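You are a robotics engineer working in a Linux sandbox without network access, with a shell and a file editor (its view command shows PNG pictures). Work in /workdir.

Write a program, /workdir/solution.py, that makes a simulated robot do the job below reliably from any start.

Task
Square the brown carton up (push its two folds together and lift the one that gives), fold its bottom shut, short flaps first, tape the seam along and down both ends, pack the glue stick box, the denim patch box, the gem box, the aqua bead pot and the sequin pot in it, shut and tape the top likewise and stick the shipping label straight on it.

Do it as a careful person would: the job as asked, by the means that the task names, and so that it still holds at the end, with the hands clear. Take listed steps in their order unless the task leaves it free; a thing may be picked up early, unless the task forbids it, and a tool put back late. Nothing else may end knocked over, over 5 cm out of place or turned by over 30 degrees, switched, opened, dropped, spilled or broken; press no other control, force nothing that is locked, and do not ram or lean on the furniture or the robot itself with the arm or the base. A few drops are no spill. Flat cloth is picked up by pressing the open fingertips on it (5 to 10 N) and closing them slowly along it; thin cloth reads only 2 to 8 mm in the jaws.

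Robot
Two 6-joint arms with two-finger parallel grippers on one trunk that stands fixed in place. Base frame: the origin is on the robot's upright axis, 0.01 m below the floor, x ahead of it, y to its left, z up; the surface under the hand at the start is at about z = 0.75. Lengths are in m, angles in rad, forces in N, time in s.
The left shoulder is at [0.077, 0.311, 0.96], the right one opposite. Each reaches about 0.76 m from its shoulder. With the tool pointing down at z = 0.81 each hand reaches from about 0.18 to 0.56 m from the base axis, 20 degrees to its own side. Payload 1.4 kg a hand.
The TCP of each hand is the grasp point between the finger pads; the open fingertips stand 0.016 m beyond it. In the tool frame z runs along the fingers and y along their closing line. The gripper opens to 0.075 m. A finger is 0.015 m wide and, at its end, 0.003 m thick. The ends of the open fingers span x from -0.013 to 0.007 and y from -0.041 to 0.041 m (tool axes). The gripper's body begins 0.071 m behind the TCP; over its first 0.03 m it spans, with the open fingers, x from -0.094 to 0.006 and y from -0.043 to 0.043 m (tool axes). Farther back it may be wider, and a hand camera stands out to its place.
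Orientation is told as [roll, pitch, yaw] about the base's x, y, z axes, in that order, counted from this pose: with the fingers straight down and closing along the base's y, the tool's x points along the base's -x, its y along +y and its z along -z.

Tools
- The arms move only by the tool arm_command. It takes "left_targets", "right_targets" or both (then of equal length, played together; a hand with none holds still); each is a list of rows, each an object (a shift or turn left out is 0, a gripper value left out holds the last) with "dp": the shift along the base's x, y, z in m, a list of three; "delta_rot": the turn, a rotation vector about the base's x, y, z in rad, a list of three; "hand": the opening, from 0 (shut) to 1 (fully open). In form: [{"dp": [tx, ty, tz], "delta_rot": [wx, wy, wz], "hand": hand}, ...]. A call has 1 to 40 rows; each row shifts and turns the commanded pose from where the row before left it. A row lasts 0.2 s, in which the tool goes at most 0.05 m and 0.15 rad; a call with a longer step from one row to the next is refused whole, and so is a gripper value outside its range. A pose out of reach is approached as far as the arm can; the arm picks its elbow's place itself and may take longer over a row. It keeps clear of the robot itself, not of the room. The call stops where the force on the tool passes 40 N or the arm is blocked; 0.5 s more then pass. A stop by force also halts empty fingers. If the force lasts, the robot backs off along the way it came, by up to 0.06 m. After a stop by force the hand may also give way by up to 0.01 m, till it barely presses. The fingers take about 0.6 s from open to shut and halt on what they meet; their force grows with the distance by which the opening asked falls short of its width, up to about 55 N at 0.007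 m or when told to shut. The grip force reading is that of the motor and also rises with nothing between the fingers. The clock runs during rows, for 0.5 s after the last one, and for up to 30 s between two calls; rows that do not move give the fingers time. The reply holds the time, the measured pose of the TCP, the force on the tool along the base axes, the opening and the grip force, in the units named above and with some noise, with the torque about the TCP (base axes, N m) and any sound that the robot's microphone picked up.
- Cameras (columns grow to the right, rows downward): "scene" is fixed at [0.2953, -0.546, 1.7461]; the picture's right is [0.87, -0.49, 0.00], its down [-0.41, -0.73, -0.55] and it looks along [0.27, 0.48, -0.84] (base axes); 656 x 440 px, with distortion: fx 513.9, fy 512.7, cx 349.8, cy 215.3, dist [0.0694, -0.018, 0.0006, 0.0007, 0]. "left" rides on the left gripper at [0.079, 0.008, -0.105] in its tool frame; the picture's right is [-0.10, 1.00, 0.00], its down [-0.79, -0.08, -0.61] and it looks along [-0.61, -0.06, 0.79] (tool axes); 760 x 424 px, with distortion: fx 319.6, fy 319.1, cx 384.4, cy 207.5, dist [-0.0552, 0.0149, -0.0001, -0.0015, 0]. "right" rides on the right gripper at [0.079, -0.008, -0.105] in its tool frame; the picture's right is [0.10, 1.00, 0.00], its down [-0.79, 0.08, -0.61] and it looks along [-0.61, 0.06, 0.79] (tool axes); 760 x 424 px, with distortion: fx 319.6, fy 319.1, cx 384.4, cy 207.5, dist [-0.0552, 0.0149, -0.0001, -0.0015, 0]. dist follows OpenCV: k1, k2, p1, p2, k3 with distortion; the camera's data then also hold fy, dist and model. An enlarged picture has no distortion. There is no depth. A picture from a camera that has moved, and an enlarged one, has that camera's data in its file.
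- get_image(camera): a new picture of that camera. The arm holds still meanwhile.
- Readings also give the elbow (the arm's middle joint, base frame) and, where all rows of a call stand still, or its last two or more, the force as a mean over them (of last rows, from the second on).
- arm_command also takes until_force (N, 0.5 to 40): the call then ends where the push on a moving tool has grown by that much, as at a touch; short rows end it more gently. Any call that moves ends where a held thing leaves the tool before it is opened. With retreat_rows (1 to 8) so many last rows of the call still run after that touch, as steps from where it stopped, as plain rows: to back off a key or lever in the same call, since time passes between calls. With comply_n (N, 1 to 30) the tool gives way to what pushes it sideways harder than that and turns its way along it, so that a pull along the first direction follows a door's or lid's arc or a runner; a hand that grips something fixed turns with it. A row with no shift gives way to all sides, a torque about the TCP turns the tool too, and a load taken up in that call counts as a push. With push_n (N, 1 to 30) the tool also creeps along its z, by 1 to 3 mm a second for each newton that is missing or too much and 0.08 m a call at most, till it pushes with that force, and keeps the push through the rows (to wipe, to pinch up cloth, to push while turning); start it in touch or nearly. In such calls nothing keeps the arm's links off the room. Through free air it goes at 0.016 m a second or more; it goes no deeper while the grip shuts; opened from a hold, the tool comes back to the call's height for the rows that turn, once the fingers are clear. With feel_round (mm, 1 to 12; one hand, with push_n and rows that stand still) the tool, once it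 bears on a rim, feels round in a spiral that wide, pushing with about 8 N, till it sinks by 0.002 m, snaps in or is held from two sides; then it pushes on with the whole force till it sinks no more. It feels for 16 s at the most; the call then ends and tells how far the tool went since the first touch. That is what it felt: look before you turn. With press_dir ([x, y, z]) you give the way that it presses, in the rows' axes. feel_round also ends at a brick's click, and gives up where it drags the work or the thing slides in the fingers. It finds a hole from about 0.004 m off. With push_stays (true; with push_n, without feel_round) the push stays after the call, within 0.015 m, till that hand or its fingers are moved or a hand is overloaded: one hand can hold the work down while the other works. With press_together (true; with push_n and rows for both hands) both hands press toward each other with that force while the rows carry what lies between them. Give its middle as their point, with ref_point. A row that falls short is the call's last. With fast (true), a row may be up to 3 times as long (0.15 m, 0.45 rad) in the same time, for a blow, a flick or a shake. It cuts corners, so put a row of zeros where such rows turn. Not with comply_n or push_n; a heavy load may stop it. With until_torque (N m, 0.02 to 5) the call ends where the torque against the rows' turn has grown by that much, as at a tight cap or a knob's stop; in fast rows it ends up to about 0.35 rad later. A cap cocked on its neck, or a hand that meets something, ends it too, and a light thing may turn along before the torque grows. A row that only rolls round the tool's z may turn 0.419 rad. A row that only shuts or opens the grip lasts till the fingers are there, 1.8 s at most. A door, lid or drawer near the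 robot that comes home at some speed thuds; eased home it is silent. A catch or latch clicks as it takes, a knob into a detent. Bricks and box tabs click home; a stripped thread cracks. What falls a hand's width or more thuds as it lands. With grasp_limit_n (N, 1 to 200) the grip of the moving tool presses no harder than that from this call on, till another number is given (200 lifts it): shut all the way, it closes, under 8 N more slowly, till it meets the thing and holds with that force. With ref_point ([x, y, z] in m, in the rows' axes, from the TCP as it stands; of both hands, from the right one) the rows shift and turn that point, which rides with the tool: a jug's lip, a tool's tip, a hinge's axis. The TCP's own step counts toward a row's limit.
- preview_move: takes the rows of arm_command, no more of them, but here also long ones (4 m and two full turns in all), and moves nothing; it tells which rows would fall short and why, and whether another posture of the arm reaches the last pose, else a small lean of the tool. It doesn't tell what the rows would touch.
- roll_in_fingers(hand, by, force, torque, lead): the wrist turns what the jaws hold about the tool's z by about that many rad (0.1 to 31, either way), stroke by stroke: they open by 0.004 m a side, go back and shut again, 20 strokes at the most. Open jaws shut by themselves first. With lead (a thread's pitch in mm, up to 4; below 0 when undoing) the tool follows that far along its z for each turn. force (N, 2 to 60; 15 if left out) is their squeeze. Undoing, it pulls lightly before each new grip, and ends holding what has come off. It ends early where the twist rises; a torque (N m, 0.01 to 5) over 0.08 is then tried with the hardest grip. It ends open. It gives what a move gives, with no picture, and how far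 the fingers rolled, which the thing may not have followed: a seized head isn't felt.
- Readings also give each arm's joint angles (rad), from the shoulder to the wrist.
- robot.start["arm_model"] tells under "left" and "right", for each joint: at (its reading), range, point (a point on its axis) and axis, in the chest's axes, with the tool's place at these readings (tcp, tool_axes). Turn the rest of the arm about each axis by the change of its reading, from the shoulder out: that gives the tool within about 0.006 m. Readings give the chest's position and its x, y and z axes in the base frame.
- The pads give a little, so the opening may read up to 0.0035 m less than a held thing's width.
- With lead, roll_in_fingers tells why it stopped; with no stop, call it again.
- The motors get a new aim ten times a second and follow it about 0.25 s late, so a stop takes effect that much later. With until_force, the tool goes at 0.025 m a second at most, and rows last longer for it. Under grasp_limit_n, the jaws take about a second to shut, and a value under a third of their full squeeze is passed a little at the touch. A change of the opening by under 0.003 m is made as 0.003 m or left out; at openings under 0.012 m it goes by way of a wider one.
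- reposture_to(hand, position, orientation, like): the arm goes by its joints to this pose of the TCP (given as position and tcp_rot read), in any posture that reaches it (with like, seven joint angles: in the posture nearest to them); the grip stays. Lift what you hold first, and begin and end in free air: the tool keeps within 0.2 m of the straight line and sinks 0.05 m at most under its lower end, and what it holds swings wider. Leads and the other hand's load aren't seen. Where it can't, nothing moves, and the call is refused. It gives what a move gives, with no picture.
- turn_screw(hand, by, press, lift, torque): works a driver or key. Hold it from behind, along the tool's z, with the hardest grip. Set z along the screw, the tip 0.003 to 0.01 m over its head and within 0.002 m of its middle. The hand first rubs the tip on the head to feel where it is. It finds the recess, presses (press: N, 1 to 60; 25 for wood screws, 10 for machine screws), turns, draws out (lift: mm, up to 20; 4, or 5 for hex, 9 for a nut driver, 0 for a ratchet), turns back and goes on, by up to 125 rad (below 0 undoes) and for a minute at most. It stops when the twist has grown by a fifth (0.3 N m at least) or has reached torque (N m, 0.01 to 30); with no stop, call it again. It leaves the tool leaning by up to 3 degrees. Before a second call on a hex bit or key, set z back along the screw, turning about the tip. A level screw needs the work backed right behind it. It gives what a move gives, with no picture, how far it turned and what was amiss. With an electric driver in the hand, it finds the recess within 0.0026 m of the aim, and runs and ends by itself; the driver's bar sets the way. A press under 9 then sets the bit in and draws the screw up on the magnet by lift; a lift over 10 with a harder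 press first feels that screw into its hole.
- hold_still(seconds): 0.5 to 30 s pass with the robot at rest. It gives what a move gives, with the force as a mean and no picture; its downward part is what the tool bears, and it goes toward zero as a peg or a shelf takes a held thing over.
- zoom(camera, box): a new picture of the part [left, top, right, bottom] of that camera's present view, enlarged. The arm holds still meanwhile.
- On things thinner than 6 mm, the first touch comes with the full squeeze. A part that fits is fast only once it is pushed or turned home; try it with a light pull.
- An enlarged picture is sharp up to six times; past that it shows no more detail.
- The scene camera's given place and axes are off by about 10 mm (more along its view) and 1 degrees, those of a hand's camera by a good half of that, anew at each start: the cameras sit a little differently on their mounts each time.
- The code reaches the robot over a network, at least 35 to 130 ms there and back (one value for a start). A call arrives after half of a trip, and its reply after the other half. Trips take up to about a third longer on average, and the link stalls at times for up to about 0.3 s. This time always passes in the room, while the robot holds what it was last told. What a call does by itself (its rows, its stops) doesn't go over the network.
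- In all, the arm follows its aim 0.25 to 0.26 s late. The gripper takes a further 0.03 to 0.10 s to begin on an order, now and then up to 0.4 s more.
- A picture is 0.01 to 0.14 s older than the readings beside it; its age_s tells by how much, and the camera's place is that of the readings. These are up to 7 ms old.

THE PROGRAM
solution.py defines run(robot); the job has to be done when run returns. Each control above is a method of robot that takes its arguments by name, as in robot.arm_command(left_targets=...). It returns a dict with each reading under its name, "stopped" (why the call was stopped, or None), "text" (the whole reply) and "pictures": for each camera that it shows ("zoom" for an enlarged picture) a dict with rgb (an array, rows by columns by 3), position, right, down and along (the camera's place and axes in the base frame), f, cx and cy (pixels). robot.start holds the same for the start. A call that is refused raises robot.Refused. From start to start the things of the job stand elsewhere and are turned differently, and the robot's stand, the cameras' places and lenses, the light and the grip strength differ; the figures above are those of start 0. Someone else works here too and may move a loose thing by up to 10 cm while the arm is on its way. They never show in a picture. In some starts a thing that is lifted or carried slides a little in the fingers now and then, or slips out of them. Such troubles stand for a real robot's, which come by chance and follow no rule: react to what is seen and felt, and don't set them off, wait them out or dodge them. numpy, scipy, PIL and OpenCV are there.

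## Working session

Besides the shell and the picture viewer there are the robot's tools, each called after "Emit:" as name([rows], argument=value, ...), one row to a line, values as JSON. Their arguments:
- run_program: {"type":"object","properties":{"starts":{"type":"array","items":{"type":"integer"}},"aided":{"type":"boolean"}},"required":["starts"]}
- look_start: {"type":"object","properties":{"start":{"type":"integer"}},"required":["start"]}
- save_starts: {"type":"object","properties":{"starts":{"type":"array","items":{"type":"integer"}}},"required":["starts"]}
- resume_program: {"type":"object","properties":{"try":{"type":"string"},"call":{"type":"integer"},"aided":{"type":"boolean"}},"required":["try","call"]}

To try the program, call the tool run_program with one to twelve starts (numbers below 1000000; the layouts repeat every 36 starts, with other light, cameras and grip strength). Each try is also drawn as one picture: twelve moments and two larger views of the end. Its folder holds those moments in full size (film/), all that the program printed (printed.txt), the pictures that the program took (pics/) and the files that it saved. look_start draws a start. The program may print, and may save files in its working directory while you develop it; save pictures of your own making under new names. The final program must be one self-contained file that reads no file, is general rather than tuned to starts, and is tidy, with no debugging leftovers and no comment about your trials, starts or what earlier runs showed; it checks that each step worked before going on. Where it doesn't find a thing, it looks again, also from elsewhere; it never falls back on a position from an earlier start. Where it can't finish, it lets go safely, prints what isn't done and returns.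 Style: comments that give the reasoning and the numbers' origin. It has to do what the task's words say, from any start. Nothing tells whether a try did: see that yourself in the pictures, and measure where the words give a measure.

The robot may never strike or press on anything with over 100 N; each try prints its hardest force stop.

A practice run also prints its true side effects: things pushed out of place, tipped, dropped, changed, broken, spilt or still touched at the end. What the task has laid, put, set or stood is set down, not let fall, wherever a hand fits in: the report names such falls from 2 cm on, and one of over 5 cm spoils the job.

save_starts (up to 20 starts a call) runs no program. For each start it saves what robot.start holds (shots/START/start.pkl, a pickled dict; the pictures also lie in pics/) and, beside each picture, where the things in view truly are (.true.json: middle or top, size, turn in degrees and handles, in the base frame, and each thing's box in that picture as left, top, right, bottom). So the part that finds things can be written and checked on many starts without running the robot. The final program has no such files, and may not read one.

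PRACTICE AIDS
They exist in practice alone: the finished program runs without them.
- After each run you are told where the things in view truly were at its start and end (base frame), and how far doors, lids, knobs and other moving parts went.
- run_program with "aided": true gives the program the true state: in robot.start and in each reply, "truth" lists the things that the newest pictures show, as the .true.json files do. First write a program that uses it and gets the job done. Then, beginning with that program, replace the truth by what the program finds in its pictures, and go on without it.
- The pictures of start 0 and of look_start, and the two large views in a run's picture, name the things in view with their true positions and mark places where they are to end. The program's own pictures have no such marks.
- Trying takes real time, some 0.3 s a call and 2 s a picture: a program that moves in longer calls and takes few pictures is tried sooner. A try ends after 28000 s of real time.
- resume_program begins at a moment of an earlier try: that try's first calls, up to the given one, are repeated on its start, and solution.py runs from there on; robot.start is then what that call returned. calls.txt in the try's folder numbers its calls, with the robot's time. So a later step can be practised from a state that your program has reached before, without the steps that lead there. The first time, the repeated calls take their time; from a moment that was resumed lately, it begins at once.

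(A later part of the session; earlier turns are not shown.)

```bash
cd /workdir && ls . dev && cat dev/e1.py
```

```text
.:
dev
pics
runs
shots
solution.py
start0

dev:
B
L
build.py
devlib.py
dry.py
e1.py
e2.py
fiterr.py
fiterr2.py
k1_base.py
k2_arms.py
k3_plan.py
k4_things.py
m.png
mont.py
sfm.py
t1.py
tab.py
util.py
def experiment(robot, A):
    L,R=SIDES
    C=true_flat(robot); K=true_carton(robot)
    def F(*f): return C.R@vec(*f)
    def sp(side,**k): return dev_space(robot,A,side,**k)
    ang=vec(0,15,40,70,95)*DEG
    pts=np.vstack([(-0.15,-0.275,0.03),(-0.148,-0.275,0.003),vec(-0.053-0.082*np.cos(ang),-0.275,0.003+0.082*np.sin(ang))])
    hook=poke(sp(R,work=K.boxes(),opening=0),C@pts,((overhang(ATTITUDES,F(1,0,0))+0.1)/0.2)**2+tilt(ATTITUDES)**2-ATTITUDES[:,1,2],name='hook')
    hold=poke(sp(L,work=K.changed(flaps={(BOTTOM,BACK_WALL):-1.6}).boxes(),opening=0.05,other=hook),C@np.array([(0.03,-0.23,0.05),(0.03,-0.23,0.013)]),(ATTITUDES[:,2,1]/0.05)**2+tilt(ATTITUDES)**2,name='hold')
    A.move({R:sp(R,work=K.boxes()).route(A.aim[R],hook[0])},{R:0})
    A.move({L:sp(L,work=K.boxes()).route(A.aim[L],hold[0])},{L:0.05})
    A.move({L:hold[1],R:hook[1]},speed=0.08)
    A.stay(rows=3,push={L:F(0,0,-14),R:F(0,0,-1)})
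    A.move({R:hook[2]},speed=0.03,push={L:F(-3,0,-14),R:F(5,0,-1)})
    robot.zoom(camera=R,box=[280,110,480,222])
    for P,t,fr in zip(hook[3:],ang[1:],(5,4,2,2)):
        A.move({R:P},speed=0.05,push={R:F(fr*np.cos(t)+3*np.sin(t),0,-fr*np.sin(t)+3*np.cos(t))})
    peek(robot,C@(0,-0.2,0.05),0.35)
    A.move({R:hook[-1].shifted(F(-0.09,0,0.02))},speed=0.08,push={R:ZERO,L:F(0,0,-8)})
    robot.hold_still(seconds=3)
    A.move({L:hold[0]},speed=0.08,push={L:ZERO})
    peek(robot,C@(0,-0.2,0.05),0.35)
    C=true_flat(robot); K=true_carton(robot)
    if 'DRY' in globals(): K.flaps[0,2]=-1
    ang=vec(2,10,25,45,70,90,115)*DEG
    swept=Boxes()
    for a in ang: swept+=K.changed(corner=a).boxes()
    pts=np.vstack([(-0.03,-0.425,0.04),(-0.03,-0.423,0.002),vec(-0.03,-0.241-0.165*np.cos(ang)-0.004*np.sin(ang),0.160*np.sin(ang)-0.004)])
    lift=poke(sp(R,work=K.boxes(),other=A.aim[L].shifted(0.3*EY)[None]),C@pts,((overhang(ATTITUDES,F(0,1,0))+0.4)/0.3)**2+0.3*tilt(ATTITUDES)**2,name='lift')
    A.move({R:sp(R,work=K.boxes()).route(A.aim[R],lift[0])},{L:0})
    pin=poke(sp(L,work=swept,other=lift),C@np.array([(-0.09,-0.195,0.004)]),tilt(ATTITUDES)**2,name='pin')[0]
    pre=pin.shifted(F(-0.04,0,0.03))
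    A.move({L:sp(L,avoid=K.boxes()).route(A.aim[L],pre)})
    A.move({L:[pin.shifted(0.01*EZ),pin],R:lift[1]},speed=0.06)
    A.stay(rows=3,push={L:-EZ*12})
    robot.get_image(camera=L)
    A.move({R:lift[2]},speed=0.05,push={R:F(0,4,-1)})
    for P,t,fr in zip(lift[3:],ang[1:],(4,4,3,1,0,0)):
        A.move({R:P},speed=0.08,push={R:F(0,fr*np.cos(t)+3*np.sin(t),-fr*np.sin(t)+3*np.cos(t)),L:F(0,-3,-12)})
        if round(t/DEG) in(25,115): peek(robot,C@(0,-0.2,0.05),0.35)
    A.move({R:lift[-1].shifted(F(0,-0.17,0.03))},speed=0.08,push={R:ZERO,L:-EZ*10})
    peek(robot,C@(0,-0.2,0.05),0.35)
    robot.hold_still(seconds=5);robot.hold_still(seconds=10)
```

```bash
cd /workdir && cat dev/k1_base.py dev/k2_arms.py
```

```text
import itertools

import cv2
import numpy as np
from scipy import ndimage, sparse
from scipy.optimize import least_squares
from scipy.sparse.csgraph import connected_components
from scipy.spatial import cKDTree
from scipy.spatial.transform import Rotation

# ----------------------------------------------------------------------------
# Geometry helpers (they all take stacks of vectors and poses as well)
# ----------------------------------------------------------------------------
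EX, EY, EZ = np.eye(3)
ZERO = np.zeros(3)
DEG = np.pi / 180
SIDES = LEFT, RIGHT = "left", "right"
OTHER = {LEFT: RIGHT, RIGHT: LEFT}
TOOL_DOWN = np.diag([-1.0, 1.0, -1.0])  # tool axes at roll = pitch = yaw = 0


class Failed(Exception):
    """A step did not work and could not be put right."""


def vec(*parts):
    return np.stack(np.broadcast_arrays(*parts), -1).astype(float)


def dot(a, b):
    return np.sum(np.multiply(a, b), -1)


def length(v):
    return np.sqrt(dot(v, v))


def unit(v):
    return np.asarray(v, float) / np.maximum(length(v), 1e-12)[..., None]


def apply(matrix, v):
    return np.einsum("...ij,...j->...i", matrix, np.asarray(v, float))


def transposed(matrix):
    return np.swapaxes(matrix, -1, -2)


def skew(v):
    return np.cross(np.eye(3), np.asarray(v, float)[..., None, :])


def rot(axis, angle=1.0):
    w = np.asarray(axis, float) * np.asarray(angle, float)[..., None]
    a, K = length(w)[..., None, None], skew(w)
    return np.eye(3) + np.sinc(a / np.pi) * K + 0.5 * np.sinc(a / (2 * np.pi)) ** 2 * (K @ K)


def rotvec(matrix):
    return Rotation.from_matrix(matrix.reshape(-1, 3, 3)).as_rotvec().reshape(matrix.shape[:-1])


def wrap(angle, period=2 * np.pi):
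    return (angle + period / 2) % period - period / 2


def grid(*axes):
    return [a.ravel() for a in np.meshgrid(*axes, indexing="ij")]


class Pose:
    """A rigid frame, or a stack of them: origin p and axes R (columns)."""

    def __init__(self, p=ZERO, R=np.eye(3)):
        p, R = np.asarray(p, float), np.asarray(R, float)
        self.shape = np.broadcast_shapes(p.shape[:-1], R.shape[:-2])
        self.p, self.R = np.broadcast_to(p, self.shape + (3,)), np.broadcast_to(R, self.shape + (3, 3))

    def __matmul__(self, other):
        if isinstance(other, Pose):
            return Pose(self @ other.p, self.R @ other.R)
        return self.p + apply(self.R, other)

    def __getitem__(self, index):
        return Pose(self.p[index], self.R[index])

    def __len__(self):
        return self.shape[0]

    def inv(self):
        return Pose(-apply(transposed(self.R), self.p), transposed(self.R))

    def shifted(self, d):
        return Pose(self.p + d, self.R)

    def turned(self, w, about=None):
        about = self.p if about is None else np.asarray(about, float)
        return Pose(about + apply(rot(w), self.p - about), rot(w) @ self.R)

    def turn_to(self, other):
        return rotvec(other.R @ transposed(self.R))

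    def toward(self, other, share):
        share = np.asarray(share, float)[..., None]
        return Pose(self.p + share * (other.p - self.p), rot(share * self.turn_to(other)) @ self.R)

    def gap(self, other):
        return vec(length(other.p - self.p), length(self.turn_to(other)))

    @property
    def yaw(self):
        return np.arctan2(self.R[..., 1, 0], self.R[..., 0, 0])


def stacked(poses):
    return Pose([pose.p for pose in poses], [pose.R for pose in poses])


def planar(x, y, z, yaw):
    return Pose(vec(x, y, z), rot(EZ, yaw))


def axes(z, x):
    """Right-handed axes from their z and roughly their x. For a tool: the fingers and the camera's side."""
    z = unit(z)
    x = unit(x - z * dot(x, z)[..., None])
    return vec(x, np.cross(z, x), z)


def down(yaw=0.0, lean=0.0, roll=0.0):
    """Fingers down, their tips swung by `lean` away from the camera and by `roll` to the left."""
    return rot(EZ, yaw) @ rot(EX, roll) @ rot(-EY, lean) @ TOOL_DOWN


# ----------------------------------------------------------------------------
# Arm kinematics (lengths and ranges are those of robot.start["arm_model"])
# ----------------------------------------------------------------------------
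ARM_ROOT = {LEFT: vec(0.06, 0.3, 0.96), RIGHT: vec(0.06, -0.3, 0.96)}
MIRROR = {LEFT: -1.0, RIGHT: 1.0}
SHOULDER_OUT, FOREARM_KINK = 0.02, 0.2402
LINKS = UPPER_ARM, FOREARM, WRIST_LINK = vec(0.264, 0.2522, 0.074)
WRIST_TO_TCP = vec(0.044, 0.0, 0.1663)  # tool axes, from where the last two joint axes cross
JOINT_LOW = vec(-2.583, -1.536, 0.035, -1.536, 0.035, -2.059)
JOINT_HIGH = vec(3.019, 2.059, 3.054, 1.536, 3.107, 2.059)


def arm_posture(side, pose):
    """Joint angles for a TCP pose, and the margin to the nearest limit (rad)."""
    root, mirror = ARM_ROOT[side], MIRROR[side]
    wrist = pose @ -WRIST_TO_TCP - root
    out = unit(wrist * (1, 1, 0))
    fingers = pose.R[..., 2]
    pitch = np.arctan2(dot(fingers, out), fingers[..., 2]) % (2 * np.pi)
    sin, cos = np.sin(pitch)[..., None], np.cos(pitch)[..., None]
    normal = sin * EZ - cos * out
    swing = np.arcsin(np.clip(dot(fingers, np.cross(EZ, out)), -1, 1))
    roll = np.arctan2(-dot(pose.R[..., 1], normal), -dot(pose.R[..., 0], normal))
    span = wrist - WRIST_LINK * (sin * out + cos * EZ) - SHOULDER_OUT * out
    cos_bend = (dot(span, span) - UPPER_ARM**2 - FOREARM**2) / (2 * UPPER_ARM * FOREARM)
    bend = np.arccos(np.clip(cos_bend, -1, 1))
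    upper = (np.arctan2(dot(span, out), span[..., 2])
             - np.arctan2(FOREARM * np.sin(bend), UPPER_ARM + FOREARM * np.cos(bend)))
    q = vec(mirror * np.arctan2(out[..., 1], out[..., 0]), upper, bend + FOREARM_KINK,
            pitch - upper - bend - FOREARM_KINK, np.pi / 2 - mirror * swing, -mirror * roll)
    # A nearly straight elbow counts as a limit too: there the arm can neither yield nor go on.
    stretch = bend - 0.2 - 3 * np.maximum(cos_bend - 1, 0)
    return q, np.minimum(np.minimum(q - JOINT_LOW, JOINT_HIGH - q).min(-1), stretch)


def link_pitches(q):
    """How far upper arm, forearm and wrist link lean from the vertical."""
    return np.cumsum(q[..., 1:4], -1) - (0, FOREARM_KINK, 0)


def link_frames(side, q):
    """Frames at the starts of the three links (z along each), and the TCP's."""
    heading, pitches = rot(EZ, MIRROR[side] * q[..., 0]), link_pitches(q)
    frames, at = [], ARM_ROOT[side] + SHOULDER_OUT * heading[..., 0]
    for i, link in enumerate(LINKS):
        frames.append(Pose(at, heading @ rot(EY, pitches[..., i])))
        at = frames[-1] @ (link * EZ)
    R = frames[-1].R @ rot(EX, MIRROR[side] * (q[..., 4] - np.pi / 2)) @ rot(EZ, MIRROR[side] * q[..., 5])
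    return frames + [Pose(at + apply(R, WRIST_TO_TCP), R)]


def tool_pose(side, q):
    return link_frames(side, np.asarray(q))[-1]


def jacobian(side, q):
    """TCP shift (rows 0-2) and turn (rows 3-5) per radian of each joint."""
    here, nudged = tool_pose(side, q), tool_pose(side, q + 1e-5 * np.eye(6))
    return np.hstack([nudged.p - here.p, here.turn_to(nudged)]).T / 1e-5


def margin(side, pose):
    return arm_posture(side, pose)[1]


def weight_torque(side, q):
    """What the arm's own weight does to each joint: about 8 N of hand, and 4, 7 and 11 N more up the arm."""
    hand = tool_pose(side, q).R @ vec(-0.035, 0, -0.115)
    torque = jacobian(side, q).T @ np.r_[-8 * EZ, np.cross(hand, -8 * EZ)]
    torque[1:4] += np.cumsum((np.sin(link_pitches(q)) * (5.8, 2.75, 0.24))[::-1])[::-1]
    return torque


def read_pose(reply, side):
    turn = Rotation.from_euler("xyz", reply[side + "_tcp_rot"]).as_matrix()
    return Pose(reply[side + "_position"], turn @ TOOL_DOWN)


# ----------------------------------------------------------------------------
# Moving the arms
# ----------------------------------------------------------------------------
ROW_TIME, MAX_ROWS, FULL_OPENING = 0.2, 40, 0.075
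ROW_LIMIT = vec(0.049, 0.147)
JOINT_STIFFNESS = vec(80, 80, 80, 10, 10, 10)  # N m per rad between command and reading
# Friction leaves each joint this far (rad) behind its command, and farther per N m that it bears.
JOINT_LAG = vec(0.008, 0.007, 0.006, 0.015, 0.013, 0.015)
LAG_PER_TORQUE = vec(0.002, 0.0022, 0.0026, 0.008, 0.012, 0.012)
# The links give behind their motors, unseen by the readings but seen by the hand cameras.
JOINT_FLEX = vec(0.05, 0.045, 0.02, 0.6, 0.7, 0.85) * DEG  # per N m
JOINT_PLAY = vec(0.14, 0.1, 0.12, 0.03, 0.09, 0.04) * DEG


def give(motor_torque):
    return JOINT_FLEX * motor_torque + JOINT_PLAY * np.tanh(motor_torque / 0.05)


class Arms:
    """Absolute moves of the true hands on top of the robot's relative rows.

    `aim` is where a hand is wanted. What is `sent` differs from it, joint by joint, by the joint's
    zero offset, by the lag that friction causes in the direction that the joint is `going`, by the
    bend that makes the soft joint exert the wanted `push`, and by a `trim` from the readings.
    """

    def __init__(self, robot):
        self.robot, self.reply = robot, robot.start
        self.offset = {side: np.zeros(6) for side in SIDES}
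        self.width = {side: self.opening(side) for side in SIDES}
        self.aim, self.sent, self.going, self.trim, self.push, self.wanted = {}, {}, {}, {}, {}, {}
        for side in SIDES:
            self.resync(side)

    def resync(self, side):
        """After a stop the robot takes the read pose as its command."""
        self.sent[side] = read_pose(self.reply, side)
        self.aim[side] = self.pose(side)
        self.going[side], self.trim[side], self.push[side] = np.zeros((3, 6))
        self.wanted[side] = self.joints(side)

    def joints(self, side):
        read = arm_posture(side, read_pose(self.reply, side))[0]
        torque = JOINT_STIFFNESS * (arm_posture(side, self.sent[side])[0] - read) - weight_torque(side, read)
        return read + self.offset[side] - give(torque)

    def pose(self, side):
        return tool_pose(side, self.joints(side))

    def force(self, side):
        return np.array(self.reply.get(side + "_mean force", self.reply[side + "_ft_force"]))

    def opening(self, side):
        return self.reply[side + "_gripper_width"]

    def _lead(self, side, goal, push):
        q, room = arm_posture(side, goal)
        if room < -0.05 and room < margin(side, self.aim[side]) - 0.01:
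            raise Failed(f"the {side} hand can't reach {np.round(goal.p, 3)}")
        extra = jacobian(side, q).T @ push
        torque = extra - weight_torque(side, q)
        q = q + extra / JOINT_STIFFNESS
        change = q - self.wanted[side]
        self.going[side] = np.clip(self.going[side] + change / 0.008, -1, 1)
        self.trim[side] = self.trim[side] * np.exp(-np.abs(change) / 0.2)
        self.aim[side], self.push[side], self.wanted[side] = goal, push, q
        lag = (JOINT_LAG + LAG_PER_TORQUE * np.abs(torque)) * self.going[side] + self.trim[side]
        q = q - self.offset[side] + lag + give(torque + lag * JOINT_STIFFNESS)
        return tool_pose(side, np.clip(q, JOINT_LOW + (0.005, 0.005, 0.3, 0.005, 0.005, 0.005), JOINT_HIGH - 0.005))

    def play(self, paths, widths=None, push=None, **options):
        """Run lists of poses, one per row. Returns why the robot stopped, or None.

        `push` gives, per hand, the force (and torque) that it is to exert by the last row.
        """
        widths, push = widths or {}, push or {}
        paths = {**{side: [self.aim[side]] for side in {**widths, **push}}, **paths}
        count = max(map(len, paths.values()))
        self.width.update(widths)
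        pushes = {}
        for side in paths:
            end = np.asarray(push.get(side, self.push[side]), float)
            pushes[side] = np.linspace(self.push[side], np.pad(end, (0, 6 - len(end))), count + 1)[1:]
        steps, last = [], dict(self.sent)
        for i in range(count):
            goal = {side: self._lead(side, path[min(i, len(path) - 1)], pushes[side][i])
                    for side, path in paths.items()}
            n = int(max((last[side].gap(goal[side]) / ROW_LIMIT).max() for side in paths)) + 1
            steps += [{side: last[side].toward(goal[side], (k + 1) / n) for side in paths} for k in range(n)]
            last = goal
        for first in range(0, len(steps), MAX_ROWS):
            targets = {side + "_targets": [] for side in paths}
            for step in steps[first:first + MAX_ROWS]:
                for side, goal in step.items():
                    here = self.sent[side]
                    row = {"dp": (goal.p - here.p).tolist(), "delta_rot": here.turn_to(goal).tolist()}
                    if side in widths:
                        row["hand"] = float(np.clip(widths[side] / FULL_OPENING, 0, 1))
                    targets[side + "_targets"].append(row)
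                    self.sent[side] = goal
            self.reply = self.robot.arm_command(**targets, **options)
            stopped = self.reply["stopped"] or ("out of reach" in self.reply["text"] and "out of reach")
            if stopped:
                for side in paths:
                    self.resync(side)
                return stopped
        return None

    def move(self, goals, widths=None, speed=0.18, **options):
        """Straight moves through one or more waypoints per hand, played together, easing out."""
        goals = {side: [g] if isinstance(g, Pose) and not g.shape else list(g) for side, g in goals.items()}
        count = max(map(len, goals.values()))
        points = {side: stacked([self.aim[side]] + g + g[-1:] * (count - len(g))) for side, g in goals.items()}
        step = (speed * ROW_TIME, min(0.13, 6 * speed * ROW_TIME))
        rows = np.max([(p[:-1].gap(p[1:]) / step).max(-1) for p in points.values()], 0)
        marks = np.r_[0, np.cumsum(rows + 1e-6)]
        tail = min(0.7, 0.5 * marks[-1])
        cruise = marks[-1] - tail
        times = np.r_[np.linspace(0, cruise, int(cruise) + 2)[1:], cruise + 0.7 * tail, marks[-1]]
        share, leg = np.modf(np.minimum(np.interp(times, marks, np.arange(count + 1)), count - 1e-9))
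        leg = leg.astype(int)
        return self.play({side: p[leg].toward(p[leg + 1], share) for side, p in points.items()}, widths, **options)

    def stay(self, widths=None, push=None, rows=5, **options):
        """Change openings or pushes without going anywhere."""
        sides = {**(widths or {}), **(push or {})}
        return self.play({side: [self.aim[side]] * rows for side in sides}, widths, push, **options)

    def settle(self, *sides, tolerance=0.002, tries=4):
        """Trim the commands until the hands are at their aims. For hands in free air."""
        for _ in range(tries):
            off = [side for side in sides if length(self.pose(side).p - self.aim[side].p) > tolerance]
            if not off:
                return
            for side in off:
                error = arm_posture(side, self.aim[side])[0] - self.joints(side)
                # A joint that is led the right way and still short needs more lead.
                self.trim[side] = self.trim[side] + error * np.where(self.going[side] * error > 0, 0.8, 0.3)
                self.going[side] = np.clip(self.going[side] + error / 0.008, -1, 1)
            self.play({side: [self.aim[side]] * 2 for side in off})
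```

```bash
cd /workdir && cat dev/k3_plan.py dev/k4_things.py
```

```text
# ----------------------------------------------------------------------------
# Keeping clear: the arms as balls, everything else as boxes
# ----------------------------------------------------------------------------
TIP = vec(0.001, 0, 0.016)  # middle of the shut fingertips, tool axes
# x, y, z and radius in mm, measured in pictures of one hand taken by the other.
FINGER_BALLS = np.array([[1, 1, 12, 4], [0, 2, 0, 6], [-11, 1, -2, 5], [-1, 3, -16, 7], [-24, 2, -16, 6],
                         [-4, 7, -33, 11], [-22, 5, -32, 9], [-41, 4, -34, 9], [-62, 6, -46, 9],
                         [-8, 12, -56, 16], [-44, 12, -56, 16], [-80, 12, -57, 16]]) / 1000
HAND_BALLS = np.array([[-18, 26, -76, 18], [-18, -26, -76, 18], [-70, 26, -76, 18], [-70, -26, -76, 18],
                       [-44, 0, -100, 32], [-44, 0, -132, 32], [-44, 0, -166, 36],
                       [83, 0, -123, 29], [45, 0, -120, 12], [12, 0, -115, 12]]) / 1000
LINK_BALLS = [np.array([[0, 0, 140, 50], [0, 0, 205, 50], [0, 0, 264, 62]]) / 1000,
              np.array([[-45, 0, 60, 42], [-32, 0, 115, 40], [-19, 0, 170, 40], [-9, 0, 212, 42]]) / 1000,
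              np.array([[0, 0, 0, 48], [-35, 0, 38, 32], [-62, 0, 74, 44]]) / 1000]
AT_TIP = 6  # so many of the first balls make up the fingertips


class Boxes:
    """Oriented boxes: a stack of poses with their half sizes."""

    def __init__(self, pose=Pose(np.zeros((0, 3))), half=np.zeros((0, 3))):
        self.pose = Pose(np.reshape(pose.p, (-1, 3)), np.reshape(pose.R, (-1, 3, 3)))
        self.half = np.reshape(half, (-1, 3))

    @classmethod
    def spanning(cls, *ranges):
        """From (x0, x1, y0, y1, z0, z1) for each box."""
        ranges = np.reshape(ranges, (-1, 3, 2))
        return cls(Pose(ranges.mean(-1)), np.ptp(ranges, axis=-1) / 2)

    def __add__(self, other):
        pose = Pose(np.vstack([self.pose.p, other.pose.p]), np.vstack([self.pose.R, other.pose.R]))
        return Boxes(pose, np.vstack([self.half, other.half]))

    def __getitem__(self, index):
        return Boxes(self.pose[index], self.half[index])

    def at(self, pose):
        return Boxes(pose @ self.pose, self.half)

    def distance(self, points):
        nearest = np.full(np.shape(points)[:-1], 1.0)
        for centre, turn, half in zip(self.pose.p, self.pose.R, self.half):
            out = np.abs((points - centre) @ turn) - half
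            nearest = np.minimum(nearest, length(np.maximum(out, 0)) + np.minimum(out.max(-1), 0))
        return nearest

    def balls(self, size=0.02):
        """Balls that fill the boxes, for things that a hand carries."""
        found = []
        for pose, half in zip(self.pose, self.half):
            radius = np.clip(half.min(), 0.005, size)
            inner = np.maximum(half - radius, 0)
            points = vec(*grid(*[np.linspace(-h, h, int(np.ceil(h / size - 0.2)) + 1) for h in inner]))
            found.append(np.c_[pose @ (points - points.mean(0)), np.full(len(points), radius)])
        return np.vstack(found)


NO_BALLS = np.zeros((0, 4))
ROBOT_BODY = Boxes.spanning((-0.2, 0.13, -0.4, 0.4, 0.87, 0.9), (-0.1, 0.09, -0.09, 0.09, 0.3, 0.9))


def arm_balls(side, q, opening, load=NO_BALLS):
    """Centres (..., n, 3) and radii of the balls of an arm: fingertips first, then hand, links and load."""
    frames = link_frames(side, q[..., None, :])
    fingers = np.repeat(FINGER_BALLS + (0, opening / 2, 0, 0), 2, 0)
    fingers[1::2, 1] *= -1
    parts = list(zip([frames[3]] + frames[2::-1] + [frames[3]],
                     [np.vstack([fingers, HAND_BALLS])] + LINK_BALLS[::-1] + [load]))
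    return (np.concatenate([frame @ balls[:, :3] for frame, balls in parts], -2),
            np.concatenate([balls[:, 3] for _, balls in parts]))


class Space:
    """What one arm has to keep clear of.

    `avoid` is never to be touched. `work` may be touched by the fingertips and the load, and come the
    closer to the hand the nearer it is to the tips. `arm` holds the balls of the other arm.
    """

    def __init__(self, side, avoid, work=Boxes(), arm=NO_BALLS, opening=0.0, load=NO_BALLS):
        self.side, self.avoid, self.work, self.arm = side, avoid, work, arm
        self.opening, self.load = opening, load

    def spare(self, q):
        """By how much (m) each posture is clearer than it needs to be."""
        centres, radii = arm_balls(self.side, q, self.opening, self.load)
        spare = ((self.avoid + ROBOT_BODY).distance(centres) - radii).min(-1) - 0.012
        own = slice(AT_TIP, len(radii) - len(self.load))
        from_tip = length(centres[..., own, :] - centres[..., :2, :].mean(-2, keepdims=True)) - self.opening / 2
        need = np.clip(0.15 * (from_tip - 0.06), -0.005, 0.012)
        spare = np.minimum(spare, (self.work.distance(centres[..., own, :]) - radii[own] - need).min(-1))
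        if len(self.arm):
            squared = dot(centres, centres)[..., None] + dot(self.arm[:, :3], self.arm[:, :3]) - 2 * centres @ self.arm[:, :3].T
            between = np.sqrt(np.abs(squared)) - radii[:, None] - self.arm[:, 3]
            spare = np.minimum(spare, between.min((-1, -2)) - 0.016)
        return spare

    def trouble(self, poses, cutoff=np.inf):
        """0 for poses that are well within reach and clear, about 1 where they only just are, more beyond."""
        q, room = arm_posture(self.side, poses)
        trouble = (np.maximum(0.25 - room, 0) / 0.16) ** 3
        worth = trouble < cutoff
        trouble[worth] += (np.maximum(0.008 - self.spare(q[worth]), 0) / 0.012) ** 3
        return trouble

    def best(self, strokes, cost=0.0):
        """Index and score of the best among strokes, a (candidates, steps) stack of TCP poses."""
        room = margin(self.side, strokes).min(-1)
        bound = cost + (np.maximum(0.25 - room, 0) / 0.16) ** 3
        cost, order, best = np.broadcast_to(cost, bound.shape), np.argsort(bound), (0, np.inf)
        for first in range(0, len(order), 100):
            batch = order[first:first + 100]
            if bound[batch[0]] >= best[1]:
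                break
            scores = cost[batch] + self.trouble(strokes[batch]).max(-1)
            if scores.min() < best[1]:
                best = batch[scores.argmin()], scores.min()
        return best

    def route(self, start, goal, upright=False):
        """A clear way between two poses as a list of poses. `upright` keeps the load from tilting on the way."""
        rng = np.random.default_rng(0)
        ends = np.clip(arm_posture(self.side, stacked([start, goal]))[0], JOINT_LOW, JOINT_HIGH)
        at_ends = np.minimum(self.spare(ends) - 0.002, 0.006)
        shares = np.linspace(0, 1, 9)[1:, None]
        vias = np.array([ends[0] * (1 - s) + ends[1] * s for s in (1 / 3, 2 / 3)])
        raised = stacked([start, goal])[None].shifted(vec(0, 0, [0.03, 0.06, 0.1, 0.15, 0.2])[:, None])
        tries = np.concatenate([vias[None], arm_posture(self.side, raised)[0]])
        for attempt in range(16):
            tries = np.clip(tries, np.minimum(JOINT_LOW + (0.1, 0.1, 0.5, 0.1, 0.1, 0.1), ends.min(0)),
                            np.maximum(JOINT_HIGH - 0.1, ends.max(0)))
            knots = np.concatenate([np.broadcast_to(ends[:1], (len(tries), 1, 6)), tries,
                                    np.broadcast_to(ends[1:], (len(tries), 1, 6))], 1)
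            q = (knots[:, :-1, None] * (1 - shares) + knots[:, 1:, None] * shares).reshape(len(tries), -1, 6)
            poses = tool_pose(self.side, q)
            need = np.minimum(np.minimum(at_ends[0] + 0.15 * length(poses.p - start.p),
                                         at_ends[1] + 0.15 * length(poses.p - goal.p)), 0.012)
            short = np.maximum(need - self.spare(q), 0)
            # The rows give poses, not joints, so the way must not need a second posture for any of them.
            short += 0.05 * (np.abs(arm_posture(self.side, poses)[0] - q).max(-1) > 0.01)
            if upright:
                up = apply(poses.R, start.R[2])[..., 2]
                short += 0.1 * np.maximum(np.arccos(np.clip(up, -1, 1)) - 0.5, 0)
            score = 300 * (short.max(1) + short.mean(1)) + length(np.diff(knots, axis=1) * (2, 2, 1.5, 1, 1, 0.4)).sum(1)
            pick = score.argmin()
            if short[pick].max() < 0.002 and attempt != 1:
                break
            spread = rng.choice([0.05, 0.15, 0.4], (60, 1, 1))
            noise = rng.normal(size=(60, 2, 6)) * 0.7 + rng.normal(size=(60, 1, 6)) * 0.7
            tries = np.concatenate([tries[pick:pick + 1], tries[pick] + spread * noise])
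        if short[pick].max() > 0.014:
            raise Failed(f"the {self.side} hand has no clear way to {np.round(goal.p, 3)}")
        return list(poses[pick][:-1]) + [goal]


def tilt(R):
    return np.arccos(np.clip(-R[..., 2, 2], -1, 1))


def overhang(R, toward, up=EZ):
    """By what angle the shut fingers lean out over their tip in a direction. One of their edges slopes by 42 degrees."""
    edges = apply(R[..., None, :, :], [[0, 0.13, -1], [0, -0.13, -1], [-0.9, 0.13, -1], [-0.9, -0.13, -1]])
    return np.arctan2(dot(edges, toward), dot(edges, up)).max(-1)


# The ways to hold the hand among which a step chooses.
ATTITUDES = down(*grid(np.arange(-165, 181, 15) * DEG, np.arange(-40, 101, 10) * DEG, np.arange(-70, 71, 10) * DEG))


# ----------------------------------------------------------------------------
# The things of the job (sizes in m, as measured in the pictures)
# ----------------------------------------------------------------------------
CARD = 0.0037  # thickness of the board
LONG, SHORT = 0.24, 0.17  # inner lengths of the walls
FLAP = 0.085
HINGE = vec(0.0505, 0.0468, 0.0505, 0.0468)  # from the walls' middle; the short flaps fold in under the long
FRONT_WALL, RIGHT_WALL, BACK_WALL, LEFT_WALL = range(4)
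BOTTOM, TOP = 0, 1


class Carton:
    """Four walls that shear as a parallelogram, with a flap at each end of each.

    The frame sits in the middle of the front wall's inner face, which is the wall that the flat carton
    lies on: x points to the top end, y to the left wall and z into the carton. `corner` is the angle
    between front and left wall. `flaps[end][wall]` is 0 in line with the wall and pi/2 when shut.
    """

    def __init__(self, pose, corner=2 * DEG, flaps=np.zeros((2, 4))):
        self.pose, self.corner, self.flaps = pose, corner, np.array(flaps, float)

    def changed(self, pose=None, corner=None, flaps=()):
        other = Carton(self.pose if pose is None else pose, self.corner if corner is None else corner, self.flaps)
        for which, angle in dict(flaps).items():
            other.flaps[which] = angle
        return other

    def walls(self):
        """Frames like the carton's own, in the middle of each wall's inner face."""
        side = SHORT * vec(0, -np.cos(self.corner), np.sin(self.corner))
        middles = [ZERO, (side - LONG * EY) / 2, side, (side + LONG * EY) / 2]
        return self.pose @ Pose(middles, rot(-EX, vec(0, self.corner, np.pi, np.pi + self.corner)))

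    def flap_frames(self):
        """Frames [end][wall] in the middle of each crease: x along the flap, z out of its inner face."""
        end = vec(-1, 1)[:, None]
        turn = rot(EZ, vec(np.pi, 0)[:, None]) @ rot(-EY, self.flaps)
        return self.walls() @ Pose(vec(end * HINGE, 0, -CARD / 2), turn)

    def boxes(self):
        """The four walls, the four bottom flaps and the four top flaps."""
        widths = vec(LONG, SHORT, LONG, SHORT) / 2
        walls = Boxes(self.walls() @ Pose(-CARD / 2 * EZ), vec(HINGE, widths, CARD / 2))
        flaps = Boxes(self.flap_frames() @ Pose(FLAP / 2 * EX), np.tile(vec(FLAP / 2, widths - 0.003, CARD / 2), (2, 1)))
        return walls + flaps

    @property
    def middle(self):
        """The carton's axes, at its centre."""
        return Pose(self.walls().p.mean(0), self.pose.R)


# The tape gun's frame lies on the table under the roll's hub, x along the handle toward the roller.
GUN_SHAPE = Boxes.spanning((-0.189, -0.05, -0.04, -0.014, 0.008, 0.05), (-0.054, 0.054, -0.04, 0.04, 0, 0.058),
                           (-0.04, 0.04, -0.054, 0.054, 0, 0.058), (0.04, 0.119, -0.07, -0.01, 0, 0.058))
FEEDER_SHAPE = Boxes.spanning((-0.06, 0.06, -0.059, 0.059, 0, 0.076), (-0.085, -0.06, -0.04, 0.04, 0.072, 0.076))
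BOARD_SHAPE = Boxes.spanning((-0.15, 0.15, -0.095, 0.095, 0, 0.008))
```

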